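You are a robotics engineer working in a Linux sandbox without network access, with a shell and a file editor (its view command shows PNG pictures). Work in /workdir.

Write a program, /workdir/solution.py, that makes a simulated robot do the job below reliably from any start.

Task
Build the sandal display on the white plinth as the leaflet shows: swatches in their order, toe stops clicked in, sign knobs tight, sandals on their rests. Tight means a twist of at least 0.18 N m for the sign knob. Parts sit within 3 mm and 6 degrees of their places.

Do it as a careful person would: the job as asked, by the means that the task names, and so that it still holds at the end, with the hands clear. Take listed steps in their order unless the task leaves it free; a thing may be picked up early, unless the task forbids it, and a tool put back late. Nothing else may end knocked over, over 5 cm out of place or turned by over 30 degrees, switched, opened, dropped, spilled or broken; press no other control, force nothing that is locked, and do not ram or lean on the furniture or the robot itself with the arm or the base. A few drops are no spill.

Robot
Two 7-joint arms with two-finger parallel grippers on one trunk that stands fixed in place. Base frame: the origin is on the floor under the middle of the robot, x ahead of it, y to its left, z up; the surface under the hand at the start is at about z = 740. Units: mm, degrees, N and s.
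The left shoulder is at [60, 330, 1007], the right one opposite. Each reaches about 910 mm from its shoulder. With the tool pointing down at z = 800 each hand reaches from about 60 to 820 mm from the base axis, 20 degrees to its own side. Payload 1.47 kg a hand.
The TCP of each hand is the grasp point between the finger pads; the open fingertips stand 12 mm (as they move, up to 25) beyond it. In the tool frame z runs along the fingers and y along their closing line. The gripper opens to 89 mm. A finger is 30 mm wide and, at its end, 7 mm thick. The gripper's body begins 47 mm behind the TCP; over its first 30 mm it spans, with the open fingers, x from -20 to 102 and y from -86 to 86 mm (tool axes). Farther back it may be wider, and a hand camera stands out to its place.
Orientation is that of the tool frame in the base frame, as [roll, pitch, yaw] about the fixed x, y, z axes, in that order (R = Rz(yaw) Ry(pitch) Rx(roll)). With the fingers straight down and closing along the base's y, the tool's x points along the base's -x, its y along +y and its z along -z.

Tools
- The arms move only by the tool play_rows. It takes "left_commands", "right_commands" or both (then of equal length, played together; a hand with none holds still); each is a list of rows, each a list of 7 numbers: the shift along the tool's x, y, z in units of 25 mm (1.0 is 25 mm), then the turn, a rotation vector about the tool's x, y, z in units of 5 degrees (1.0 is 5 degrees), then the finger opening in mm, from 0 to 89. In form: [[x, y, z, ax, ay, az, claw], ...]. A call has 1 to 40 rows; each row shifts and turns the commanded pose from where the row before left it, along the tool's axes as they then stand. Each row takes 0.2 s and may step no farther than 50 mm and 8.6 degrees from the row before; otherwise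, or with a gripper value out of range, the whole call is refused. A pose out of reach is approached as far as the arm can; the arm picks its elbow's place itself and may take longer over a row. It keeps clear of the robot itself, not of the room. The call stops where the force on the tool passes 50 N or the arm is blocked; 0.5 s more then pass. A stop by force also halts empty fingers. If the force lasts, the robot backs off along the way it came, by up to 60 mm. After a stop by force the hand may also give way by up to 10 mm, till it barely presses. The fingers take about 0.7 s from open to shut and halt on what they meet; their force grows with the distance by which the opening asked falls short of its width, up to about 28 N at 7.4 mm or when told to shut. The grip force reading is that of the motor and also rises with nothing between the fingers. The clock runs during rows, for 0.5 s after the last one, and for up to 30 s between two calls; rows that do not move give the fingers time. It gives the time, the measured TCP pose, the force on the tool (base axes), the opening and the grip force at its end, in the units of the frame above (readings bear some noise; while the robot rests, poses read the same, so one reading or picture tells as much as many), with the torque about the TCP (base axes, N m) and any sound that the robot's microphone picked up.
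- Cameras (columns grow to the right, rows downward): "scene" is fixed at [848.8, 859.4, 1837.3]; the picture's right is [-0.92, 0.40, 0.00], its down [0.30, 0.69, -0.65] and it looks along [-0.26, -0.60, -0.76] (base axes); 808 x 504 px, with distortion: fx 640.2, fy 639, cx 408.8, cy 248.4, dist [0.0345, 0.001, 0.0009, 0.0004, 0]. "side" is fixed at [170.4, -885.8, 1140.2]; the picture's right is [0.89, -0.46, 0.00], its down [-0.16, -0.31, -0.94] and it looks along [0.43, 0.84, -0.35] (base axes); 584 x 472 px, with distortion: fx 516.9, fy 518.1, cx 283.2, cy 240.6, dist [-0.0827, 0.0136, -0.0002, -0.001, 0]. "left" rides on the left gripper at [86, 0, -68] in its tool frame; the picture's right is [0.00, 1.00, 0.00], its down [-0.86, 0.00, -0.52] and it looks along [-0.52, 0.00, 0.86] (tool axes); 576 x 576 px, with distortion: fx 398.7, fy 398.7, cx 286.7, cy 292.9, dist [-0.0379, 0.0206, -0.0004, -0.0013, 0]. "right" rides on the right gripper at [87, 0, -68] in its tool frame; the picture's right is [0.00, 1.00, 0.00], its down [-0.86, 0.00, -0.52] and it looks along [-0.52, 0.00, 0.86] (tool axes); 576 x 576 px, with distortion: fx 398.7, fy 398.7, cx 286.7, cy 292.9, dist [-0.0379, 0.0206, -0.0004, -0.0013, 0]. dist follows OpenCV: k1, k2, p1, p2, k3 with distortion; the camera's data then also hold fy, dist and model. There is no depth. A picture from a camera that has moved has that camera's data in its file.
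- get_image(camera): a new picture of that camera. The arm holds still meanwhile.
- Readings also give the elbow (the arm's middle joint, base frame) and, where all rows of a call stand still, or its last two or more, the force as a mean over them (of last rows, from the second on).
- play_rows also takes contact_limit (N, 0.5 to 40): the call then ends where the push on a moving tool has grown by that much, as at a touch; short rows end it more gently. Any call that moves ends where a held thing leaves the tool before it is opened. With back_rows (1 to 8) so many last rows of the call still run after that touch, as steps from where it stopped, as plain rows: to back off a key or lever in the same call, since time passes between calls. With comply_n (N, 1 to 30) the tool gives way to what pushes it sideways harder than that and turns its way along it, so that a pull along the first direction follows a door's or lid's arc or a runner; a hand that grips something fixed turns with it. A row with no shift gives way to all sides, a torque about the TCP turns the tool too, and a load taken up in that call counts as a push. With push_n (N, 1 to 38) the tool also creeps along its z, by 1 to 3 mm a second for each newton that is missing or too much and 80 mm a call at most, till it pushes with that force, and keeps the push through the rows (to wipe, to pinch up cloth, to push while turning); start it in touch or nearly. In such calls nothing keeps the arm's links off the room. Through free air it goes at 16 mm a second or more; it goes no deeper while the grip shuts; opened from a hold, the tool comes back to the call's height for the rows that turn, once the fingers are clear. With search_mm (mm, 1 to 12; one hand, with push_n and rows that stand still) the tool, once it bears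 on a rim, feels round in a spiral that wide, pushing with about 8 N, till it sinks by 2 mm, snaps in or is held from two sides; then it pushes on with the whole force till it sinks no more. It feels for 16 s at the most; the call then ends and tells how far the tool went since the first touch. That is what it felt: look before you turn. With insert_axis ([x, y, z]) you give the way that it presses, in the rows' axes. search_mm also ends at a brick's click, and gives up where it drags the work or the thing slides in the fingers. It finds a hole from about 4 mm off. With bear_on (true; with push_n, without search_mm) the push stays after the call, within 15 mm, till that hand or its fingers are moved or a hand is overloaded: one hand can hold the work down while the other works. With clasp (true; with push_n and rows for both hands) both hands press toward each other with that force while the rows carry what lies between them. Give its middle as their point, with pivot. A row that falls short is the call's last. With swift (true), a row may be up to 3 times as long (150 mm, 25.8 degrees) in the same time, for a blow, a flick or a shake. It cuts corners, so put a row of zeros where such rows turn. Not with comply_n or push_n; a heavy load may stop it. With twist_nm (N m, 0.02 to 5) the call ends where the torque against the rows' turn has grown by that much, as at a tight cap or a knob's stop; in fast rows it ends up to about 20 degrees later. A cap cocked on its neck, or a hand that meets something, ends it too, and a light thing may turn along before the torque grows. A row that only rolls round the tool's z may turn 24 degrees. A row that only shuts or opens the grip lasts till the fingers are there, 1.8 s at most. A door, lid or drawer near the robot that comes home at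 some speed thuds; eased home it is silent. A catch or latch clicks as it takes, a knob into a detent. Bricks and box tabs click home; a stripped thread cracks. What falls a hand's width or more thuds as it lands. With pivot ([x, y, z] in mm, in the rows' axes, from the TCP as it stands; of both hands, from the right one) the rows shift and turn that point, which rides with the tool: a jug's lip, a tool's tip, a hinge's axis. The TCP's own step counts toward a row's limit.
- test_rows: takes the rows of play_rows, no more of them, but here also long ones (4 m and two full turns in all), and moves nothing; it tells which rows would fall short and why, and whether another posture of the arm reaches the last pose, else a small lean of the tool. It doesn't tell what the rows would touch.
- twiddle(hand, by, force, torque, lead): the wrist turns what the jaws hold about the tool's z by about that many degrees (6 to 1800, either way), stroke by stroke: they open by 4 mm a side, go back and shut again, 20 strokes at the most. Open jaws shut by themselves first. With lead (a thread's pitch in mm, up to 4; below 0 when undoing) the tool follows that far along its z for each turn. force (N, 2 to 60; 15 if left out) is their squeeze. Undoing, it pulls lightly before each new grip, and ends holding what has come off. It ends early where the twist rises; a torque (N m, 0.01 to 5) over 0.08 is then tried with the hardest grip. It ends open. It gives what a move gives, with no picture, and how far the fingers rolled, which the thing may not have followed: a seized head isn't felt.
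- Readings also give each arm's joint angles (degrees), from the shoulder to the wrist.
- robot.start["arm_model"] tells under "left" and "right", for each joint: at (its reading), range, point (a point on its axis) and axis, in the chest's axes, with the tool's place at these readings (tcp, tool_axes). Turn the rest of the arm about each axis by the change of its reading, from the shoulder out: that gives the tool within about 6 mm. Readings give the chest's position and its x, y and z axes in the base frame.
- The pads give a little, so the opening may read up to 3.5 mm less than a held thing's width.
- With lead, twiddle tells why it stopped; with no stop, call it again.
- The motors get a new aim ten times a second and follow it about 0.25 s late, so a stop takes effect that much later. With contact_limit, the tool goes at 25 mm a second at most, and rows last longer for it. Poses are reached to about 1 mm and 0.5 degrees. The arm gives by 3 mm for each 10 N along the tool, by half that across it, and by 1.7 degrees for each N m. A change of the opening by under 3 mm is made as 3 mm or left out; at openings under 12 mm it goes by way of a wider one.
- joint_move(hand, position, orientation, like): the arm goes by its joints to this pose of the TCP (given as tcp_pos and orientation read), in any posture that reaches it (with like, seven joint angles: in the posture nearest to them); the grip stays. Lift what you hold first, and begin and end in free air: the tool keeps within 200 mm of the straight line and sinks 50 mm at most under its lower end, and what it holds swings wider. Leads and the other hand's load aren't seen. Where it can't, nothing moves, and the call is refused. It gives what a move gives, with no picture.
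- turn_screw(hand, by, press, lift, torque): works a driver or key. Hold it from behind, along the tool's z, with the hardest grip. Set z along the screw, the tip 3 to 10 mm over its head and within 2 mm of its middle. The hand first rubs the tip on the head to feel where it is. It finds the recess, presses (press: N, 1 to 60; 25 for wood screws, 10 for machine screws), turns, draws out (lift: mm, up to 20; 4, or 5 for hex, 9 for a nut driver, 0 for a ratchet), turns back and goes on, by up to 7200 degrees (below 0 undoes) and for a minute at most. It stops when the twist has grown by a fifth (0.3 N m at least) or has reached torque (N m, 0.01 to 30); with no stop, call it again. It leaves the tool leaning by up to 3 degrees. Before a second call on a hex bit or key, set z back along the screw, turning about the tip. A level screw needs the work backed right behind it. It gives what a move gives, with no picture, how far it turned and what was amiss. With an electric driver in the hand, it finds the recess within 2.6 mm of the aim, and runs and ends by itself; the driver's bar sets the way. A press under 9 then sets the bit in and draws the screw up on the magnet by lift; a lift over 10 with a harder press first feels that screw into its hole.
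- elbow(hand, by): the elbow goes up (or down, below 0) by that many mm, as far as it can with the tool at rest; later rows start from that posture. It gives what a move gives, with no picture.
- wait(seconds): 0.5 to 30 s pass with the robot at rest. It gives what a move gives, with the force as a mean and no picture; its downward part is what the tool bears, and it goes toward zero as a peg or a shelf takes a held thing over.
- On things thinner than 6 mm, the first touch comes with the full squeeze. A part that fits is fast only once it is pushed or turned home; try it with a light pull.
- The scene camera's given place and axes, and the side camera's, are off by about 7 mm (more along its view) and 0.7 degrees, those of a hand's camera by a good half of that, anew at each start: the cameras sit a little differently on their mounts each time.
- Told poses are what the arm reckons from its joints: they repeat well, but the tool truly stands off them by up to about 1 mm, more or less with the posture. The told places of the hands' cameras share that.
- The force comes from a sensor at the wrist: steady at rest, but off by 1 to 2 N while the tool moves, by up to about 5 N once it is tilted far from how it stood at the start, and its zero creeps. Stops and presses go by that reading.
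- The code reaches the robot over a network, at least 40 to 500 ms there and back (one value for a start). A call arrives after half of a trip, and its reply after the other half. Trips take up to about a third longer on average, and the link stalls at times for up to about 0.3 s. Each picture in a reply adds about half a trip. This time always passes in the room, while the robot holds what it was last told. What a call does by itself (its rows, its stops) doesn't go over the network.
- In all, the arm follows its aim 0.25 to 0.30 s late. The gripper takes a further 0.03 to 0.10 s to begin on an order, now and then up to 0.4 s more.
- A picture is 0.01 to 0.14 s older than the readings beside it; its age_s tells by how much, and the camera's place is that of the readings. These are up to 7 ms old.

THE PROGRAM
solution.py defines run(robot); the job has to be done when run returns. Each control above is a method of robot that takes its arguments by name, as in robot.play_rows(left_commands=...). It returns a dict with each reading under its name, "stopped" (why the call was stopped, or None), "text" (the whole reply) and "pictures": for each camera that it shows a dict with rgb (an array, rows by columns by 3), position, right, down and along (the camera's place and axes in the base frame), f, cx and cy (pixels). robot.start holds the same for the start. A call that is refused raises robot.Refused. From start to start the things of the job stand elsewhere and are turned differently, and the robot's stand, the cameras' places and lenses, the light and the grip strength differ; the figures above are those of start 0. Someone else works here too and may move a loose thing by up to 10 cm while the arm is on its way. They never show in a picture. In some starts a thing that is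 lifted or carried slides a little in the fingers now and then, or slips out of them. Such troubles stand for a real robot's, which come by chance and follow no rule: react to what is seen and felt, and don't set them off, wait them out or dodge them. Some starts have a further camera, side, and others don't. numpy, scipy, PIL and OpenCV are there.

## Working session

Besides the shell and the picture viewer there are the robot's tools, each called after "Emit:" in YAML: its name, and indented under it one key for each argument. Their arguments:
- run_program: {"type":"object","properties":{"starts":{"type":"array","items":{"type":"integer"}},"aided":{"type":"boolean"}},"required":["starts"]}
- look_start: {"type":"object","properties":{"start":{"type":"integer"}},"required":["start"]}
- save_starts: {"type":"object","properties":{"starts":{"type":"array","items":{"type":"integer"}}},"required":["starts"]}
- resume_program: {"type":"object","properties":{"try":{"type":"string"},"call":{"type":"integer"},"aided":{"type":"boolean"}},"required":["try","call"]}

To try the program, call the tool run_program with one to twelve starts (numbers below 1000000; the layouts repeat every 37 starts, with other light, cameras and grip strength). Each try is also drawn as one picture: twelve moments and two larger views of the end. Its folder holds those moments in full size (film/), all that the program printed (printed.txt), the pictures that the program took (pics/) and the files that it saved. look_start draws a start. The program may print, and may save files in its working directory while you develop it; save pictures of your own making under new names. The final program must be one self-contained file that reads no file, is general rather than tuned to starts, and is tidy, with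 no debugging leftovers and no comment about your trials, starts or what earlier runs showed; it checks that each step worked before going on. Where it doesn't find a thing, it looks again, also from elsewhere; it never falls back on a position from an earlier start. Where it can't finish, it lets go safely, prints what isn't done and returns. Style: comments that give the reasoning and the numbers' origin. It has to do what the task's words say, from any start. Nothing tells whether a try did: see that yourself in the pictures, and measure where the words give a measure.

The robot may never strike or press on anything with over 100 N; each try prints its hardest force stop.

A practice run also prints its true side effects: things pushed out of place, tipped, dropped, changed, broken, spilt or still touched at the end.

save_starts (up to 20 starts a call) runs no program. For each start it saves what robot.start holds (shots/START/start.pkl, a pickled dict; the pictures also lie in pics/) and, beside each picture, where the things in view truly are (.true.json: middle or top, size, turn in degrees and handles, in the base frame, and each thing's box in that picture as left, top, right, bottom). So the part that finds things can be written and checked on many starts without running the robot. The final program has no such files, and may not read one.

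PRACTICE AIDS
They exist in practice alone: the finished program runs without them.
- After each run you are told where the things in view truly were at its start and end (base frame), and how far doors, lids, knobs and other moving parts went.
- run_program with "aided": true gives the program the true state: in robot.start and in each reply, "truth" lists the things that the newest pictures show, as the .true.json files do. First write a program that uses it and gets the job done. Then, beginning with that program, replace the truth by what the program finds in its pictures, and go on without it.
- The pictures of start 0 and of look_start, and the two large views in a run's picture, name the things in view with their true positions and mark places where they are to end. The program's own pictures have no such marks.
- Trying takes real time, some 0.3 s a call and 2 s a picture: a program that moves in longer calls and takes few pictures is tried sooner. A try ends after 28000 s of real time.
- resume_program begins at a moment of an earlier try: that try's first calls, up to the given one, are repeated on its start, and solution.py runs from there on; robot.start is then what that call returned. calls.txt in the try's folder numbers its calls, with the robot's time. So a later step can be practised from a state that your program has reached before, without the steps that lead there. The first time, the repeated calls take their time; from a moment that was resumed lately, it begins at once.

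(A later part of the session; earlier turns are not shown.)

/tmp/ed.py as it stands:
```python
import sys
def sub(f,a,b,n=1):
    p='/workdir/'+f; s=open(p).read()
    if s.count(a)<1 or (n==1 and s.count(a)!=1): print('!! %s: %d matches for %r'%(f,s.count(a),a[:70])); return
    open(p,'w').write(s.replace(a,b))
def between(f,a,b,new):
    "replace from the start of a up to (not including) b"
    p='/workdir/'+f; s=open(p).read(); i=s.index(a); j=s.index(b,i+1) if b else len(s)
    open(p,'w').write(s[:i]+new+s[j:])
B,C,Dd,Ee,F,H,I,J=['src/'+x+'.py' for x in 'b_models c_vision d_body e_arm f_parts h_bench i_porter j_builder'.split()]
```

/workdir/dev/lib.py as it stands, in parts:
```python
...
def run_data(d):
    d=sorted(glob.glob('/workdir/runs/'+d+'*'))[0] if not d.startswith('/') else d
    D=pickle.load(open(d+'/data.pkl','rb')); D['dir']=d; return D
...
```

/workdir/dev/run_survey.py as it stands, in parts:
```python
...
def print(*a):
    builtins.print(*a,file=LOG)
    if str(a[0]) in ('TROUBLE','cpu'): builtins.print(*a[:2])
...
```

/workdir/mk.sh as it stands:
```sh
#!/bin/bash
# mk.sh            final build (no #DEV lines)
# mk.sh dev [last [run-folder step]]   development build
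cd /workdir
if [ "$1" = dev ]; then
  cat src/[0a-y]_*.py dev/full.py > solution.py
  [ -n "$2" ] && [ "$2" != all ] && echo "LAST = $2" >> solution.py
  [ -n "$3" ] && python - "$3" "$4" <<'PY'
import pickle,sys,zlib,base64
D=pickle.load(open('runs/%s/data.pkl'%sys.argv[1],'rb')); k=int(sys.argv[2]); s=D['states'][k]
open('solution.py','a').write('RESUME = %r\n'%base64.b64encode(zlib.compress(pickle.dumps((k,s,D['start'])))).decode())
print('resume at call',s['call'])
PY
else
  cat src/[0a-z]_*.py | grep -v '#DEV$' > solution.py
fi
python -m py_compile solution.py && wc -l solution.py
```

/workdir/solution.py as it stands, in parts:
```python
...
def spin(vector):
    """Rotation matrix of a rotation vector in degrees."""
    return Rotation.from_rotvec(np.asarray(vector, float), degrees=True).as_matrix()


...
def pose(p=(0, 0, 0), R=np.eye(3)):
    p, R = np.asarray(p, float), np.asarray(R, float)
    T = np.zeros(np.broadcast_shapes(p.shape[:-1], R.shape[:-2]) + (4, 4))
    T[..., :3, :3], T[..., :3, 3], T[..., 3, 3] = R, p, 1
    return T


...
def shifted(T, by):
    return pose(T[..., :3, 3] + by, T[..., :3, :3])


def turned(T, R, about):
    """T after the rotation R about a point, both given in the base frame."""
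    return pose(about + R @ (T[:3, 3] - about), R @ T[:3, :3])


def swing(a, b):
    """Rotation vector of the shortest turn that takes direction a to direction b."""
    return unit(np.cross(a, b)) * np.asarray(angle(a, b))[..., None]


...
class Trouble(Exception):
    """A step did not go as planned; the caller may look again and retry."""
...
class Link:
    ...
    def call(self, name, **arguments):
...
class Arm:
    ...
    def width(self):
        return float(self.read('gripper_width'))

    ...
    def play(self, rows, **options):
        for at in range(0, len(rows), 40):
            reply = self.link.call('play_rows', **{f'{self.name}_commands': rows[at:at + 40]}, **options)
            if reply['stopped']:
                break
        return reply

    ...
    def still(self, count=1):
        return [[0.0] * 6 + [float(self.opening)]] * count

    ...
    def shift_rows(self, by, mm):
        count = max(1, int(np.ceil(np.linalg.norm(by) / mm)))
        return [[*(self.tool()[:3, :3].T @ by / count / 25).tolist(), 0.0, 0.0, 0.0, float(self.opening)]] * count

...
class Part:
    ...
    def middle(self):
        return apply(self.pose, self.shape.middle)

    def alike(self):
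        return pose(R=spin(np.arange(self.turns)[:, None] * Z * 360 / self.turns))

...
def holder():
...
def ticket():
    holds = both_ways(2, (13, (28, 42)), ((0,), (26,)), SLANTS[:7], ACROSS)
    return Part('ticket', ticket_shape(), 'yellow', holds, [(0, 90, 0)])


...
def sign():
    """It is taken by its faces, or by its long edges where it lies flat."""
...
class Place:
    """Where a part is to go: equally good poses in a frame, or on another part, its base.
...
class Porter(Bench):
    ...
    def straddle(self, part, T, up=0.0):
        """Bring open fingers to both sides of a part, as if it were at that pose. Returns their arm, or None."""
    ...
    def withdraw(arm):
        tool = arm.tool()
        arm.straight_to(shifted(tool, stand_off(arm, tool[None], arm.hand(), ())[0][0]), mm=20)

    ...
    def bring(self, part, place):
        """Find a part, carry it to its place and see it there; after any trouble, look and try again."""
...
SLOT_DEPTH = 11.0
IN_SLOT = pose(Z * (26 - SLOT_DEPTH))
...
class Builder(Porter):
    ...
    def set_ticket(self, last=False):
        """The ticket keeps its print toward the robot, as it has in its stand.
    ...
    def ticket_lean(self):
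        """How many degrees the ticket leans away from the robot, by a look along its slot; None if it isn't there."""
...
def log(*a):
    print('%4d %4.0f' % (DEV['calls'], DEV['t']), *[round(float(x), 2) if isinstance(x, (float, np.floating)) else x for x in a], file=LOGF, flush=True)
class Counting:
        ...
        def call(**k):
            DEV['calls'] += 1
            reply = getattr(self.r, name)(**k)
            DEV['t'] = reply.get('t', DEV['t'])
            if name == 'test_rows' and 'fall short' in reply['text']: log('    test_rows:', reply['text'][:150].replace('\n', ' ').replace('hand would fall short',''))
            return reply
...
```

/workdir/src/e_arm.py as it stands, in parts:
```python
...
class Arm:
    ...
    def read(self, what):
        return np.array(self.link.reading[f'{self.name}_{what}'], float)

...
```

Emit:
run_program:
  starts: [332,336,322,342]
  aided: true

```text
start 332: the program ran to its end; ended at 780 s after 529 calls; force stops 0; side effects: none; picture: runs/042_start332/film.png
truly, at the start (base frame, mm): yellow leather swatch middle [722.0, -283.0, 761.0], turned -52.0 degrees; black leather swatch middle [549.0, -559.0, 752.0], turned -23.0 degrees; green leather swatch middle [718.0, -363.0, 761.0], turned 104.0 degrees; red leather swatch middle [698.0, -490.0, 761.0], turned -58.0 degrees; blue leather swatch middle [676.0, -367.0, 761.0], turned 176.0 degrees; ticket holder middle [359.0, -521.0, 753.0], turned -96.0 degrees; display ticket middle [403.0, 302.0, 773.0], turned -90.0 degrees; short post middle [565.0, 305.0, 787.0], turned 90.0 degrees; shoe rest middle [483.0, 225.0, 773.0], turned 174.0 degrees; sign pole middle [620.0, 305.0, 853.0], turned 90.0 degrees; chalk two-strap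 sandal middle [515.0, 116.0, 774.0], turned -180.0 degrees; long post middle [565.0, -515.0, 802.0], turned 90.0 degrees; shoe rest middle [514.0, -430.0, 781.0], turned -180.0 degrees; sign pole middle [620.0, -515.0, 853.0], turned 90.0 degrees; chalk two-strap sandal middle [515.0, -325.0, 774.0], turned -180.0 degrees; display sign middle [703.0, 200.0, 777.0], turned -90.0 degrees
truly, at the end (base frame, mm): yellow leather swatch middle [420.0, 18.0, 769.0], turned -44.0 degrees; black leather swatch middle [466.0, 18.0, 769.0], turned -37.0 degrees; green leather swatch middle [512.0, 18.0, 769.0], turned 116.0 degrees; red leather swatch middle [558.0, 18.0, 769.0], turned -68.0 degrees; blue leather swatch middle [604.0, 18.0, 769.0], turned 172.0 degrees; ticket holder middle [413.0, -218.0, 770.0], turned -90.0 degrees; display ticket middle [414.0, -218.0, 793.0], turned -90.0 degrees; short post middle [565.0, 305.0, 787.0], turned 90.0 degrees; shoe rest middle [483.0, 225.0, 773.0], turned 174.0 degrees; sign pole middle [620.0, 305.0, 853.0], turned 90.0 degrees; chalk two-strap sandal middle [515.0, 116.0, 774.0], turned -180.0 degrees; long post middle [565.0, -515.0, 802.0], turned 90.0 degrees; shoe rest middle [514.0, -430.0, 781.0], turned -180.0 degrees; sign pole middle [620.0, -515.0, 853.0], turned 90.0 degrees; chalk two-strap sandal middle [515.0, -325.0, 774.0], turned -180.0 degrees; display sign middle [703.0, 200.0, 777.0], turned -90.0 degrees
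FAILED at 7 ticket: Trouble('the ticket does not stay upright') cpu 115 t 780 calls 529

start 336: the program ran to its end; ended at 909 s after 594 calls; force stops 0; side effects: none; picture: runs/042_start336/film.png
truly, at the start (base frame, mm): yellow leather swatch middle [662.0, -238.0, 761.0], turned 138.0 degrees; black leather swatch middle [636.0, -420.0, 761.0], turned -84.0 degrees; green leather swatch middle [698.0, -323.0, 756.0], turned -100.0 degrees; red leather swatch middle [565.0, -459.0, 752.0], turned -70.0 degrees; blue leather swatch middle [646.0, -283.0, 761.0], turned -174.0 degrees; ticket holder middle [497.0, -466.0, 757.0], turned -25.0 degrees; display ticket middle [353.0, 402.0, 773.0], turned -90.0 degrees; short post middle [515.0, 405.0, 787.0], turned 90.0 degrees; shoe rest middle [464.0, 320.0, 781.0], turned -180.0 degrees; sign pole middle [570.0, 405.0, 853.0], turned 90.0 degrees; chalk two-strap sandal middle [465.0, 216.0, 774.0], turned -180.0 degrees; long post middle [515.0, -415.0, 802.0], turned 90.0 degrees; shoe rest middle [464.0, -330.0, 781.0], turned -180.0 degrees; sign pole middle [570.0, -415.0, 853.0], turned 90.0 degrees; chalk two-strap sandal middle [465.0, -225.0, 774.0], turned -180.0 degrees; display sign middle [653.0, 300.0, 777.0], turned -90.0 degrees
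truly, at the end (base frame, mm): yellow leather swatch middle [369.0, 117.0, 769.0], turned 132.0 degrees; black leather swatch middle [416.0, 117.0, 769.0], turned -78.0 degrees; green leather swatch middle [462.0, 117.0, 769.0], turned -86.0 degrees; red leather swatch middle [507.0, 118.0, 769.0], turned -65.0 degrees; blue leather swatch middle [554.0, 118.0, 769.0], turned -166.0 degrees; ticket holder middle [363.0, -120.0, 770.0], turned 90.0 degrees; display ticket middle [361.0, -120.0, 793.0], turned -90.0 degrees; short post middle [515.0, 405.0, 787.0], turned 90.0 degrees; shoe rest middle [464.0, 320.0, 781.0], turned -180.0 degrees; sign pole middle [570.0, 405.0, 853.0], turned 90.0 degrees; chalk two-strap sandal middle [465.0, 216.0, 774.0], turned -180.0 degrees; long post middle [515.0, -415.0, 802.0], turned 90.0 degrees; shoe rest middle [464.0, -330.0, 781.0], turned -180.0 degrees; sign pole middle [570.0, -415.0, 853.0], turned 90.0 degrees; chalk two-strap sandal middle [465.0, -225.0, 774.0], turned -180.0 degrees; display sign middle [653.0, 300.0, 777.0], turned -90.0 degrees
Setback: the right arm did not get there: stopped in row 4 (right hand): the held thing left the tool; the commanded pose is now the measured one.
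FAILED at 7 ticket: Trouble('the ticket does not stay upright') cpu 126 t 909 calls 594

start 322: the program ran to its end; ended at 783 s after 535 calls; force stops 0; side effects: none; picture: runs/042_start322/film.png
truly, at the start (base frame, mm): yellow leather swatch middle [713.0, -146.0, 761.0], turned 40.0 degrees; black leather swatch middle [513.0, -350.0, 761.0], turned -167.0 degrees; green leather swatch middle [799.0, -400.0, 756.0], turned 9.0 degrees; red leather swatch middle [801.0, -264.0, 755.0], turned 9.0 degrees; blue leather swatch middle [784.0, -317.0, 761.0], turned -6.0 degrees; ticket holder middle [432.0, -381.0, 762.0], turned -125.0 degrees; display ticket middle [453.0, 452.0, 773.0], turned -90.0 degrees; short post middle [615.0, 455.0, 787.0], turned 90.0 degrees; shoe rest middle [564.0, 370.0, 781.0], turned -180.0 degrees; sign pole middle [670.0, 455.0, 853.0], turned 90.0 degrees; chalk two-strap sandal middle [565.0, 266.0, 774.0], turned -180.0 degrees; long post middle [615.0, -365.0, 802.0], turned 90.0 degrees; shoe rest middle [564.0, -280.0, 781.0], turned -180.0 degrees; sign pole middle [670.0, -365.0, 853.0], turned 90.0 degrees; chalk two-strap sandal middle [565.0, -175.0, 774.0], turned -180.0 degrees; display sign middle [753.0, 350.0, 777.0], turned -90.0 degrees
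truly, at the end (base frame, mm): yellow leather swatch middle [469.0, 168.0, 769.0], turned 37.0 degrees; black leather swatch middle [516.0, 168.0, 769.0], turned -162.0 degrees; green leather swatch middle [562.0, 169.0, 769.0], turned 54.0 degrees; red leather swatch middle [607.0, 168.0, 769.0], turned 68.0 degrees; blue leather swatch middle [654.0, 168.0, 769.0], turned 42.0 degrees; ticket holder middle [463.0, -69.0, 770.0], turned -90.0 degrees; display ticket middle [464.0, -70.0, 793.0], turned -90.0 degrees; short post middle [615.0, 455.0, 787.0], turned 90.0 degrees; shoe rest middle [564.0, 370.0, 781.0], turned -180.0 degrees; sign pole middle [670.0, 455.0, 853.0], turned 90.0 degrees; chalk two-strap sandal middle [565.0, 266.0, 774.0], turned -180.0 degrees; long post middle [615.0, -365.0, 802.0], turned 90.0 degrees; shoe rest middle [564.0, -280.0, 781.0], turned -180.0 degrees; sign pole middle [670.0, -365.0, 853.0], turned 90.0 degrees; chalk two-strap sandal middle [565.0, -175.0, 774.0], turned -180.0 degrees; display sign middle [753.0, 350.0, 777.0], turned -90.0 degrees
FAILED at 7 ticket: Trouble('the ticket does not stay upright') cpu 125 t 783 calls 535

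start 342: the program ran to its end; ended at 870 s after 587 calls; force stops 0; side effects: none; picture: runs/042_start342/film.png
truly, at the start (base frame, mm): yellow leather swatch middle [703.0, -95.0, 761.0], turned 90.0 degrees; black leather swatch middle [748.0, -347.0, 752.0], turned -36.0 degrees; green leather swatch middle [727.0, -147.0, 761.0], turned -97.0 degrees; red leather swatch middle [672.0, -260.0, 761.0], turned 136.0 degrees; blue leather swatch middle [670.0, -140.0, 761.0], turned -178.0 degrees; ticket holder middle [402.0, -327.0, 762.0], turned -33.0 degrees; display ticket middle [403.0, 502.0, 773.0], turned -90.0 degrees; short post middle [565.0, 505.0, 787.0], turned 90.0 degrees; shoe rest middle [514.0, 420.0, 781.0], turned -180.0 degrees; sign pole middle [620.0, 505.0, 853.0], turned 90.0 degrees; chalk two-strap sandal middle [515.0, 315.0, 774.0], turned -180.0 degrees; long post middle [565.0, -315.0, 802.0], turned 90.0 degrees; shoe rest middle [514.0, -230.0, 781.0], turned -180.0 degrees; sign pole middle [620.0, -315.0, 853.0], turned 90.0 degrees; chalk two-strap sandal middle [476.0, -132.0, 774.0], turned 175.0 degrees; display sign middle [703.0, 400.0, 777.0], turned -90.0 degrees
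truly, at the end (base frame, mm): yellow leather swatch middle [420.0, 217.0, 769.0], turned 86.0 degrees; black leather swatch middle [466.0, 217.0, 769.0], turned -7.0 degrees; green leather swatch middle [512.0, 218.0, 769.0], turned -91.0 degrees; red leather swatch middle [557.0, 217.0, 769.0], turned -139.0 degrees; blue leather swatch middle [603.0, 217.0, 769.0], turned -174.0 degrees; ticket holder middle [413.0, -19.0, 770.0], turned -90.0 degrees; display ticket middle [412.0, -18.0, 793.0], turned -90.0 degrees; short post middle [565.0, 505.0, 787.0], turned 90.0 degrees; shoe rest middle [514.0, 420.0, 781.0], turned 180.0 degrees; sign pole middle [620.0, 505.0, 853.0], turned 90.0 degrees; chalk two-strap sandal middle [515.0, 315.0, 774.0], turned 180.0 degrees; long post middle [565.0, -315.0, 802.0], turned 90.0 degrees; shoe rest middle [514.0, -230.0, 781.0], turned 180.0 degrees; sign pole middle [620.0, -315.0, 853.0], turned 90.0 degrees; chalk two-strap sandal middle [476.0, -132.0, 774.0], turned 175.0 degrees; display sign middle [703.0, 400.0, 777.0], turned -90.0 degrees
FAILED at 7 ticket: Trouble('the ticket does not stay upright') cpu 108 t 870 calls 587
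```

```bash
cd /workdir; for r in runs/042_*; do echo -n "$(basename $r): "; grep -E "ticket lean|TOPPLE" $r/log.txt | sed -E 's/.*ticket lean ([-0-9.]+) .*tilt [0-9]+\/([0-9]+).*/\1(\2)/; s/.*TOPPLE (.*)/|T\1/' | tr '\n' ' '; echo; done; cat > /tmp/t1.py <<'E'
exec(open('/workdir/dev/lib.py').read())
D=run_data(sys.argv[1]); a0,a1=int(sys.argv[2]),int(sys.argv[3])
for c,n,a,r in D['moves']:
    if a0<c<=a1:
        h='right' if 'right_commands' in a else 'left'
        rows=np.array(a.get(h+'_commands',[[0]*7])); print(c,h,len(rows),(rows[:,:3].sum(0)*25).round(1),(rows[0,:3]*25).round(1),rows[-1,6],{k:v for k,v in a.items() if 'comm' not in k},r[h+'_tcp_pos'],r[h+'_orientation'],(r['stopped'] or '')[:20])
E
sed -n '/===== 7/,$p' runs/042_start322/log.txt | cut -c1-170 | head -50; grep -nE "rest|blue" runs/042_start332/log.txt | cut -c1-170 | head -30
```

```text
042_start322: 0.7(0) |T1 5.75(6) -0.93(0) |T-1 -6.21(7) 0.96(0) |T-1 -6.21(7) -5.87(6) 2.73(2) -4.03(4) 2.65(2) -4.39(4) 3.12(3) -3.28(3) 3.13(3) -3.27(3) 3.08(3) -3.29(3) 3.1(3) -3.3(3) 
042_start332: -1.46(1) |T1 6.24(7) 6.33(7) -2.12(2) 6.27(7) -1.0(0) |T-1 -6.13(7) 0.57(0) |T-1 -6.08(7) 2.09(1) -5.68(6) -5.73(6) 3.28(3) -3.33(3) 3.3(3) -3.3(3) 3.27(3) -3.49(3) 3.27(3) -3.42(3) 3.07(3) -3.51(4) 
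042_start336: 0.91(0) |T1 6.51(7) 6.52(7) 6.5(7) -0.52(0) |T-1 -4.3(5) 2.6(2) -4.57(5) 2.76(2) -4.24(5) 2.64(2) -4.55(5) 2.49(1) -4.9(5) 2.25(1) -6.12(7) 2.68(2) -4.51(5) 2.44(1) 
042_start342: -1.24(0) |T1 6.3(7) -1.13(0) |T-1 -3.66(3) 3.32(3) -3.76(3) 3.37(3) -3.75(3) 3.28(3) -3.77(3) 3.33(3) -0.83(1) |T-1 -5.88(6) 3.57(3) -3.44(3) 3.58(3) -3.37(3) 3.62(4) 3.73(4) -3.3(3) 3.88(4) 3.94(4) -2.99(2) 4.29(4) -2.92(2) 4.87(5) 
 298  462 ===== 7 ticket
 298  462 miss ticket 521.3 -20.2 4.0 {err [-0.9 -0.5 -0.5] tilt 4/3 yaw -0/-90}
 301  466 plan ticket left 4.2 grip 2 [ 0.   0.  50.6] 0 open 18.0 headings 91 90 way True
 304  468 confirm ticket 0.6 188.78 [ 0.7  0.8 -0.1] [-0.1  0.   1. ]
 307  474 gripped ticket 1.5 2 {err [-0.2  0.4 -0.6] tilt 4/3 yaw 1/-90}
 308  475   load 0.5
 311  479 in hand ticket 0.64 0.65 134 sunk 0.5 0.1 {err [-0.6 -0.3 -0.2] tilt 0/0 yaw -0/-90} {err [-0.3 -0.3 -0.7] tilt 0/0 yaw -0/-90}
 311  479 confirm ticket holder 0.74 345.89 [-0.1 -0.3  0. ] [ 0. -0. -0.]
 316  485   touch 3.4 of 11.0 [-0.1  0.4  3.4] [ 0.8  0.1 -0.1]
 317  487   seated -0.2 [ 0.2  0.2 -0.2] [0.2 1.1 4. ]
 320  490 confirm ticket 0.59 277.99 [ 0.3  0.4 -0. ] [ 0.1 -0.   0.1]
 320  490 miss ticket 0.5 -0.0 0.1 {err [ 0.4  0.8 -0.3] tilt 0/0 yaw -0/-90}
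 325  498 confirm ticket holder 0.45 465.82 [-0.2  0.8  0. ] [-0. -0.  0.]
 325  498 ticket lean 0.7 0.57 {err [ 0.4  1.  -0.3] tilt 0/0 yaw -0/-90}
 325  498 TOPPLE 1
 326  498 plan ticket right 0.0 grip 2 [ 0.   0.  50.6] 0 open 18.0 headings -90 -90 way True
 334  512 miss ticket 3.2 0.0 0.0 {err [ 3.1  1.2 -0.3] tilt 0/0 yaw -0/-90}
 337  514 confirm ticket holder 0.54 462.8 [ 0.3 -0.   0. ] [-0.   0.   0.1]
 337  514 ticket lean 5.75 0.67 {err [-0.1  0.7 -0.4] tilt 5/6 yaw -0/-90}
 338  514 plan ticket right 0.0 grip 2 [ 0.   0.  50.6] 0 open 18.0 headings -90 -90 way True
 346  527 miss ticket 0.0 0.0 0.0 {err [-1.8  1.2 -0.3] tilt 0/6 yaw -0/-90}
 349  530 confirm ticket holder 0.42 454.78 [-0.  -0.3  0. ] [-0. -0.  0.]
 349  530 ticket lean -0.93 0.57 {err [ 0.8  0.6 -0.3] tilt 1/0 yaw -0/-90}
 349  530 TOPPLE -1
 350  530 plan ticket right 0.0 grip 2 [ 0.   0.  50.6] 0 open 18.0 headings -90 -90 way True
 355  540 miss ticket 3.2 0.0 0.0 {err [-2.   0.9 -0.3] tilt 0/0 yaw -0/-90}
 358  543 confirm ticket holder 0.57 465.12 [-0.1  0.4  0. ] [-0. -0. -0.]
 358  543 ticket lean -6.21 0.72 {err [ 0.3  0.9 -0.4] tilt 6/7 yaw -0/-90}
 359  543 plan ticket right 0.0 grip 2 [ 0.   0.  50.6] 0 open 18.0 headings -90 -90 way True
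 367  556 miss ticket 0.0 0.0 0.0 {err [ 2.1  1.3 -0.3] tilt 0/7 yaw -0/-90}
 370  559 confirm ticket holder 0.52 464.49 [-0.2  0.2  0. ] [-0. -0.  0.]
 370  559 ticket lean 0.96 0.58 {err [-0.5  1.2 -0.3] tilt 0/0 yaw -0/-90}
 370  559 TOPPLE -1
 371  559 plan ticket right 0.0 grip 2 [ 0.   0.  50.6] 0 open 18.0 headings -90 -90 way True
 379  572 miss ticket 3.2 -0.0 0.0 {err [-4.3  1.5 -0.3] tilt 0/0 yaw -0/-90}
 382  575 confirm ticket holder 0.55 466.2 [ 0.1 -0.3  0. ] [-0.  0. -0.]
 382  575 ticket lean -6.21 0.7 {err [ 0.3  0.8 -0.4] tilt 6/7 yaw -0/-90}
 383  575 plan ticket right 0.0 grip 2 [ 0.   0.  50.6] 0 open 18.0 headings -90 -90 way True
 390  587 miss ticket 0.0 0.0 0.0 {err [ 2.1  1.2 -0.3] tilt 0/7 yaw -0/-90}
 393  590 confirm ticket holder 0.6 454.12 [0.1 0.  0. ] [-0.  0. -0.]
 393  590 ticket lean -5.87 0.74 {err [ 0.5  0.7 -0.3] tilt 6/6 yaw -0/-90}
 394  590 plan ticket right 0.0 grip 2 [ 0.   0.  50.6] 0 open 18.0 headings -90 -90 way True
 399  600 miss ticket 0.6 -0.0 0.0 {err [ 2.7  1.3 -0.3] tilt 0/6 yaw -0/-90}
 402  603 confirm ticket holder 0.65 464.07 [-0.1 -0.1  0. ] [-0. -0.  0.]
 402  603 ticket lean 2.73 0.6 {err [-0.1  0.7 -0.3] tilt 2/2 yaw -0/-90}
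 403  603 plan ticket right 0.0 grip 2 [ 0.   0.  50.6] 0 open 18.0 headings -90 -90 way True
 411  616 miss ticket 0.0 0.0 0.0 {err [-1.   1.2 -0.3] tilt 0/2 yaw -0/-90}
 414  618 confirm ticket holder 0.47 464.92 [-0.2  0.2  0. ] [-0.  -0.   0.1]
 414  618 ticket lean -4.03 0.67 {err [-0.3  0.9 -0.3] tilt 4/4 yaw 0/-90}
 415  618 plan ticket right 0.0 grip 2 [ 0.   0.  50.6] 0 open 18.0 headings -90 -90 way True
8:  84  113 spot blue swatch 0.85 (array([ 131. , -262.4,   -2.9]), 0.1, -127.2, '{err [-0.  -0.1  0.7] tilt 0/0 yaw -127/176}')
17:  97  160 examine blue swatch [('blue swatch', 0.85, 0), ('blue swatch', 0.83, 0)]
19:  97  160 located blue swatch (array([ 131. , -262.1,   -3. ]), 0.3, -131.9, '{err [-0.1  0.2  0.5] tilt 0/0 yaw -132/176}')
20:  97  160 miss blue swatch 391.2 -7.1 0.3 {err [-0.1  0.2  0.5] tilt 0/0 yaw -132/176}
21:  98  160 plan blue swatch right 2.9 grip 26 [ 0.  0. 38.] 0 open 42.0 headings 33 30 way True
22: 101  167 confirm blue swatch 0.73 228.65 [ 0.5  0.1 -0.1] [-0.2  0.1 -0. ]
23: 103  171 gripped blue swatch 26.0 26 {err [0.4 0.3 0.4] tilt 0/0 yaw 33/176}
25: 107  177 in hand blue swatch 0.73 0.74 198 sunk 0.4 -1.3 {err [-0.   0.6  0.8] tilt 0/1 yaw 30/172} {err [ 0.2 -0.1  0.4] tilt 2/1 yaw 30/172}
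28: 116  187 confirm blue swatch 0.79 131.47 [-0.  -0.3  0.1] [ 0.1 -0.  -0.2]
29: 116  187 miss blue swatch 0.3 0.1 0.1 {err [-0.  -0.6 -0.3] tilt 0/0 yaw 30/172}
```

```bash
cd /workdir; cat > /tmp/e1.py <<'E'
exec(open('/tmp/ed.py').read())
between(J,"    def set_ticket(self, last=False):","    def ticket_lean(",'''    def set_ticket(self, last=False):
        """The ticket keeps its print toward the robot, as it has in its stand.

        The slot's play lets it lean by 7 degrees, and a lesser lean slowly creeps that far; upright, it stands by
        itself. Later jolts may tip it again, so it is seen to once more at the end, and only then must it stay."""
        base, aside = self.holder, 0.0
        # The holder sits level in its recess, though pictures tell its tilt only to about 2 degrees.
        level = turned(base.pose, spin(swing(base.pose[:3, 2], Z)), base.middle())
        base.pose = max(level @ base.alike(), key=lambda T: T[:3, 0] @ self.kit[:3, 0])
        for attempt in range(14 if last else 7):
            self.bring(self.ticket, Place(IN_SLOT[None], SLOT_DEPTH, base, lean=9))
            lean = self.ticket_lean()
            if lean is None:
                self.ticket.sure = False
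            elif abs(lean) < (2 if attempt < 4 else 4):        # upright, or at least well within the 6 allowed
                return
            else:
                # The side that it falls to again shows a steady error of the arm's, which this sums up.
                aside = np.clip(aside - 0.5 * np.sign(lean) * bool(attempt), -2, 2)
                self.steady_ticket(base.pose @ shifted(IN_SLOT, X * aside))
        if last:
            raise Trouble('the ticket does not stay upright')

    def steady_ticket(self, upright):
        """Close the pads round the ticket's top 7 mm, with 0.5 mm of play a side, till it has settled on its foot.

        After a squeeze, the opening pads would flick it over."""
        arm = self.straddle(self.ticket, upright, 9)
        if arm:
            arm.play([[0.0] * 6 + [3.0]] * 10 + arm.still(3))
            self.withdraw(arm)

''')
E
python /tmp/e1.py; ./mk.sh dev 8 042_start336 7; cat > /tmp/topple.py <<'E'
_set_ticket = Builder.set_ticket
def nudge(self, by):
    upright = self.holder.pose @ IN_SLOT
    arm, push = self.straddle(self.ticket, upright, 9), np.sign(by) * upright[:3, 0]
    arm.play(arm.shift_rows(push * (arm.width() / 2 - 1 + abs(by)), 1.5) + arm.still(3) + arm.shift_rows(-4 * push, 2))
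    self.withdraw(arm)
def topple_test(self, last=False):
    _set_ticket(self, True)
    for by in (3.5, -3.5, -2.2, 2.2, 3.5, -3.5, 2.2, -2.2):
        log('TOPPLE', by)
        nudge(self, by)
        _set_ticket(self, True)
    log('TOPPLE creep'); nudge(self, 2.2)
    for _ in range(3):
        self.ticket_lean(); self.link.call('wait', seconds=30)
Builder.set_ticket = topple_test
E
cat /tmp/topple.py >> solution.py; python -m py_compile solution.py
```

```text
resume at call 284
3175 solution.py
```

```bash
cd /workdir; ls; ls runs | tail -5; tail -40 solution.py
```

```text
__pycache__
dev
mk.sh
pics
runs
shots
solution.py
src
start0
v
041_start344
042_start322
042_start332
042_start336
042_start342
DROPS = {}
_play = Arm.play
def dropping_play(arm, rows, **options):
    name = arm.part.name if arm.part else None
    if name in DROPS and not options and np.abs(np.array(rows)[:, :6]).sum() > 0:
        if DROPS[name] < len(rows):
            k = DROPS.pop(name); wide = min(arm.span + 22, 89)
            rows = rows[:k] + [[*r[:6], wide] for r in rows[k:k + 2]] + [[0] * 6 + [wide]] * 2 + [[0] * 7] * 3
            reply = _play(arm, rows); log('DROPPED', name, apply(inverse(DEV['builder'].kit), apply(arm.tool() @ arm.held, arm.part.shape.middle)))
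            return dict(reply, stopped='the held thing left the tool')
        DROPS[name] -= len(rows)
    return _play(arm, rows, **options)
Arm.play = dropping_play
# practice errors: CORRUPT maps a part's name to how the belief about its hold is falsified after the pick
CORRUPT = {}
_pick = Porter.pick
def corrupt_pick(self, errand):
    _pick(self, errand); arm = errand.arm
    if errand.part.name in CORRUPT:
        sunk, swivel, cant = CORRUPT.pop(errand.part.name); tool = arm.tool(); a = tool[:3, 1]
        arm.held = inverse(tool) @ shifted(turned(tool @ arm.held, spin(a * swivel + np.cross(a, Z) * cant), apply(tool, Z * 12)), Z * sunk); log('CORRUPTED')
Porter.pick = corrupt_pick
LAST = 8
RESUME = 'eJzNWH1cFFUXBpZPRQEhQgSFNCVLCEH5iLqjoIugJKSYCq7L7rA7y7K77s7yjaJGoi1oMVoQ9qGWYWWK2OsX3sUKIy0NsEwzEQF5XQX8qYiK8d7ZmV0oPgTrj3f+gPnNPefc85zzPGfuTo751sPjTfRXpFU25aXhJBEkpXGWqZMV6d48gVyJeyerpSTBVyr56ZTGlqfEBXKZilSqBSRVSGks9JaUxkomZEwKqUiTXCrUNIHaQMVQXpGmkeaR5m9SYguNhZBMV+C0k1liILUxj1nnaExDqKioqIhudOn/RJqQVMLG0JyPp4QdfNTdBlTkibs48eCV6K9i9jkFvg5un/cu/LNhNVYwjlMIZjw4/qja92E3siuH3lXZwZ7w5NzycQEbHLWpF7XBLoGvw1ubkl8AQZ4gPO30Pjpeaga4LbmyATMZ9GoHFEpDYyXF+YlSnKTE5mIrGpnYxoDLNNIikrOBEjtsDE1z9vv0ebeGVKxi5YcTPqnmaWeUkgFvdUWzeyxi/nskMf9zBFhn+0q7pGodWDd1WcHZ9Gzgd33WxBcrLsOjwrBXJ63IhlWLu5yqUK4tHM2flZYrgVNyWYVvxWXQ3pI8e410BZBy7nfuQv76HC3VMhWOy/pJ0aQnRRO9qYVcKcSVVDzqtHmCVI1TGo4SF6I2ipR0BI1FgpQvSKI0lum4VCpPpXCNhQrnkyrag6aHpTwxUdVvNTi5+m1cPH8/cTRgdwvoWvJSWPDqX+D1ILemSV9EQGb7ZLla1p83wxHkn6Owflh7FyGXqIXctnUEXGD2gXD5nBGQsyFzTcgP7pioun3P4vUE8LTKlV1BdlCw167SXgmw5A/c3gvXgcaA516tdOCAqZven9Fkr4QZlhuLdMjuPlH1jvbQBO2Qum6RKiZIfACUoxF//Xv4Kx7TH3tt3w18A6BWg8AymT6mGpVP7D1w3aLd337qp4IWuGNLZiXv1jkgcd3UeLj1db2veMZgFfstWpJ+GyH0Mee6+h5JACmX4yunh+AwZ9mcdo8yR8xuX+jFuq8SoHtG3ZEOZBf/YHlNIOCBDJu5v94MuQc7lcER0XNwMCtl5lreZB50vNA4ke7ATCq95WTC2CHpRBzSP7JQVAlZN1OJFdfYSuAaa7kClxEykZ5XXCyW2YOLzWJiItYp+ErEOppyo0hCkISTHmK5lKYu/chcIUWTxosLOhn7XjeHi+iruO9NpCmaa+YKuaq/tvYU0/TH+oo7CPz4dXtEi1YS8I/NW0Mic6Lh1pO7g2p2pmBLJxZ3JIoIMONRy0qaVo1hmaFTOglwwvk21+VuvHaz2OMPuyXRYFTExjfsuwn4bdmYMDremdMn3r+2c4hDx1ylVuJUHho+chXJ45NUlPj5eEqtsWRKQddAvFLMFycMhmRuzpctL+p6xid5zdtuekgZyKjdg1+4oMZWPnx20Ycb2o3jM2+d8AyQeEK7ZwuvdzqkY5cKfnZF9sbx+W2XSyMdz2zehAP5mUNDIibyxBI2eXMVIZINLfX53958vRyl9Nup4slKZx8w+YbPg1zBWlh4RHgxTvgGRuieJu3O+8DjRfkknfqDNaM/fyVkLtRKnuM8OK7EzpqSTgrBWiA0qdAtWTAXVM+X3jiA7PxCK38eKRhq6huNqY+kR6WHKpVPCsRDQ5Cszf+c1F0GNbn/LU48po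O7T58pwXxHw9nX5jU1zFmL5WyHtcJjOjCrc7apCtlVZvryXRNjoVpYPGZieDwW6jQmIbvhNeAs7hprfjAMHKhOtPkTITh05l4qb8fwiz8CTflhAXB9tvBIJ1cETp0uLmhFG69/d3v32Hsi4Px1vdR93xrM0WL6y2iYwNX73Uu1USJQOrKjrtk2BvrFBL82bWU81pZ10KvKJwa2HvtJu7ZdBL3Xn9fSQ+XrY46WkU8AwFb/ghoWhG9sPfdtrm+FXWnLHLt+PAuuSl06Fo6aAYLl2/ccuZSFhWfd2oOeQ7OlpQRtF/bxlusSYhac+dnDC4pF8Zj/inFWF2MnA/h095LNW0IhdFn3Hs222KpxFzi7ngCC/t06LAgvZThtPVimA26KhQ5vWtbD9fZtc77M9wVtD2XbjrenY1ZPcaeh52BabtkW2m7crebDDvZe8Ib5dJiFINy5XTDaL/YZSDz3wysCfz/QeG//VRrC+KvhW4ghTqPeEEYxx4JhYTjDOc+v3acDAaSDbZVNPby5v3mqelE4rPR2/GCHZSqW8O2tGPQcbL1x8iptd6CpfIT57avHfa5OqxgdEY+Zmtg0lM2YA0Y6N5oG/hYA10Q/SqIxfFjZnH/kCdowQiWWK0kP9CYY4iAd6ByaNV1oJnHIGfAc+rvb5O0t0enYQOfQgrN135WsGj4AG6lcJvoX8m9o3nYQDJL/zo+mLH+6NX3Ac3SMaLmLVjH8/EdL8UTSA3UB91DiQwVxymbXMtWtNqBkQZy/dLZsWc5euKT88tbdYaux8fOveCbMM4VdLIh7eMpN+24P+MJOdWWTKYlZ1057B9mDdhbEtikRsXS8j/csENZXDx+EnZIQif89FDWz3xQOgmL2O4pA1w9I7UAoCLvGFN8nQDFK3woSYVCRcsU/o9Nr5gFxCw5kDUinrc9ZZ1wdRA7nEtpeCh2TN3w6MZ34d0B4JJec6CwbGMT1wjmr3QbRRNF9dUGiwxOAYDSBTkhI2FL8n4Eoeb++gaheOyAILnnwYcMgnfgoxDus4wmEbdDEv4OCs9BxGxgERdC897oGa4Wwtnzb2CcfTzSIJJk8YWggLs68lu9ceg3mCzU1yzc1AavQmODic29B3zmu5iW70jCv7js+AZuaIK6s9dTtuAaLbHVvbinZgX4WvBRDPJWB+Wx72fTj/HwwKS9TeX/VDrD/0dQpdffbgGXQq/yvieGfWHu3YugoJpad/GLKFzrQlFqa3el2CT5Nfe9eHnwKTvaPeVh3VIXtPXl8zQtVl8D8/3QU5bx2AxzV1OWuvrwcjpt6K0IBCW1M3GGHk37fg2eK1gZK7h6CoxIOfZUZ1gaslzSv+cb7Cc7dTCv4MiFfOjQEUsexPpWo+Vu0lVOu2GXC5iXHufh6BdB8sv/VT6yzseaUT+Iz1ZkgIzz902WP2sDNZ3/WTnQtguU3X7QsbZVgBeoTEaJ9chjUah9k7VkEAlTfVaQhO76JeGle3PAR2LJ9GAYEyfWs704hCBPGzxMuLkwFm+ucl2UdUQDPr5PSY+2zMeWWmndrFqXCOLNpX5jRc7PwwNib2/NhsLxm14OxUu3F3HwRcFgF96+4wd/0dj6wyqnzd0R2Jm5LKXf+sCGgH24CvlRKLXAzpT9haKzoIavAhVSUBv2i5hr8NLZ0r3ikQMFDJxPmZ30qn/kJjsUd8KMvLvb2M6fR9SOusddby5UELiP5JCGX6T20iTn6YMaoxie4ZozeQyBH9gKSlyhXCnC9j9G0zw3OSJlHpyVXrlI/3p7ZQ6QkEEAlL5UQkmKKi8Xqk/fTODDRCJkILTIJGL8usIsSOSEjPfgykRRnaxA1X4+Yq/VnonC1M8YaqsJ+odC6nWZssMWTE+mLq+XH6m9wzQh9WFyaIE9l4oWzTljaK4wtRs1nsx+l59pfW5DyM7sHfxtr/vZ4NrQDY963B1lMNr16kMV2zZFxGV4TmFE0jC6wuwzUhjFsvL/0wUhDdrVvIxZgLJpAloxaf0Mp41nWaT3ZXLDFSw1lS2GrNZKJ26sTs1RsnPQ4tn1UgN4L8U4gRkdC+ohOGOtqBGr8MoVtTmftRzD2/DQmWdoctBvMg2c26NxCp/UUiF6GhqdGu78s9y2vwQ7HNTZ8ZTIvWS7EpczHNJpi+jszPsmSdi7LQ39D0XpIW3yFu9cpE5H2xOY4r7vfoFp5Retyxx/qRVoLJSo8bkCixevZqrI3+gy18YZas9XHB7G1NtgmfvRY2yVagy02mC39iZHmiCFLLMqwB/lRPwV93PIkVt1YxiSWDKu8mWr8TbVB7I0yhNGUflnFqhQTlrDeao4+3pCW+47Z5GZmb1xjzk8jjJzqywrY3gsE0F16t+N5SQsXXE7jzP09XvhXjOC7anenq8dqubA2YmKQVt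fKha0Wx0x3ynyY5ca92bHSOxO4oMW53TL/0FEuhE20RwVD2Gs3Ys+d2fMTFzTZJB3WrEYOh2zqtrpMLWK8mzy7vcNbdiNva9/J/007xwWuDMOZ5aks3aFf6dQXF0/n9+azpUpKCBnlbGQuXMNBU3Cgl1DsUlZ2NqRcLuX1Vh3sozrDzkwafVQH2HwYjIYsDU976ourkSroCUILTTLb1MSEGUqzGRFpAw+xIvIv8bqLlIVksSaOvkNDyWI8vYiEFscsafmpI15W7PwVl4Qxcf6PVSZZ0JOiUUPawSXW/7LW3rCc6cXuotjZSwWzNOyLNt3Q8FW63hqayY400WF2mezstfdjllNq2VnPLzRIjHlnI4SxPQgNCfczdvX80LHCAfUHf68CTmP+NtNP3dnQdXjiTi78pSbvJ0XwQy646VBSr+54xCw3+pWMPn55F5JIvCAPp77ighO/qly6FoYz3GyJ2vVZ5aIfkBB3uzcX173AheU7aI961ptlGGgRTNhkY/aHUUrM8lxas0dOcuHChAU1t0q7elFXwmMQGsQl4Rvo23O6MMy3WOYEg0sEPVUxigounv8ez7IDnZrY3ZitjU+NdmwOj81MrVZvoLz/B7yhWU0='
_set_ticket = Builder.set_ticket
def nudge(self, by):
    upright = self.holder.pose @ IN_SLOT
    arm, push = self.straddle(self.ticket, upright, 9), np.sign(by) * upright[:3, 0]
    arm.play(arm.shift_rows(push * (arm.width() / 2 - 1 + abs(by)), 1.5) + arm.still(3) + arm.shift_rows(-4 * push, 2))
    self.withdraw(arm)
def topple_test(self, last=False):
    _set_ticket(self, True)
    for by in (3.5, -3.5, -2.2, 2.2, 3.5, -3.5, 2.2, -2.2):
        log('TOPPLE', by)
        nudge(self, by)
        _set_ticket(self, True)
    log('TOPPLE creep'); nudge(self, 2.2)
    for _ in range(3):
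        self.ticket_lean(); self.link.call('wait', seconds=30)
Builder.set_ticket = topple_test
```

Emit:
resume_program:
  try: "042_start336"
  call: 284
  aided: true

```text
start 336: the program ran to its end; ended at 1210 s after 484 calls; force stops 0; side effects: none; picture: runs/043_start336/film.png
truly, at the start (base frame, mm): yellow leather swatch middle [662.0, -238.0, 761.0], turned 138.0 degrees; black leather swatch middle [636.0, -420.0, 761.0], turned -84.0 degrees; green leather swatch middle [698.0, -323.0, 756.0], turned -100.0 degrees; red leather swatch middle [565.0, -459.0, 752.0], turned -70.0 degrees; blue leather swatch middle [646.0, -283.0, 761.0], turned -174.0 degrees; ticket holder middle [497.0, -466.0, 757.0], turned -25.0 degrees; display ticket middle [353.0, 402.0, 773.0], turned -90.0 degrees; short post middle [515.0, 405.0, 787.0], turned 90.0 degrees; shoe rest middle [464.0, 320.0, 781.0], turned -180.0 degrees; sign pole middle [570.0, 405.0, 853.0], turned 90.0 degrees; chalk two-strap sandal middle [465.0, 216.0, 774.0], turned -180.0 degrees; long post middle [515.0, -415.0, 802.0], turned 90.0 degrees; shoe rest middle [464.0, -330.0, 781.0], turned -180.0 degrees; sign pole middle [570.0, -415.0, 853.0], turned 90.0 degrees; chalk two-strap sandal middle [465.0, -225.0, 774.0], turned -180.0 degrees; display sign middle [653.0, 300.0, 777.0], turned -90.0 degrees
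truly, at the end (base frame, mm): yellow leather swatch middle [369.0, 118.0, 769.0], turned 132.0 degrees; black leather swatch middle [416.0, 117.0, 769.0], turned -78.0 degrees; green leather swatch middle [462.0, 118.0, 769.0], turned -86.0 degrees; red leather swatch middle [507.0, 118.0, 769.0], turned -65.0 degrees; blue leather swatch middle [554.0, 118.0, 769.0], turned -166.0 degrees; ticket holder middle [363.0, -119.0, 770.0], turned 90.0 degrees; display ticket middle [364.0, -119.0, 793.0], turned -90.0 degrees; short post middle [515.0, 405.0, 787.0], turned 90.0 degrees; shoe rest middle [464.0, 320.0, 781.0], turned -180.0 degrees; sign pole middle [570.0, 405.0, 853.0], turned 90.0 degrees; chalk two-strap sandal middle [465.0, 216.0, 774.0], turned -180.0 degrees; long post middle [515.0, -415.0, 802.0], turned 90.0 degrees; shoe rest middle [464.0, -330.0, 781.0], turned -180.0 degrees; sign pole middle [570.0, -415.0, 853.0], turned 90.0 degrees; chalk two-strap sandal middle [465.0, -225.0, 774.0], turned -180.0 degrees; display sign middle [653.0, 300.0, 777.0], turned -90.0 degrees
Setback: the right arm did not get there: stopped in row 5 (right hand): the held thing left the tool; the commanded pose is now the measured one.
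DONE cpu 18 t 1210 calls 768
```

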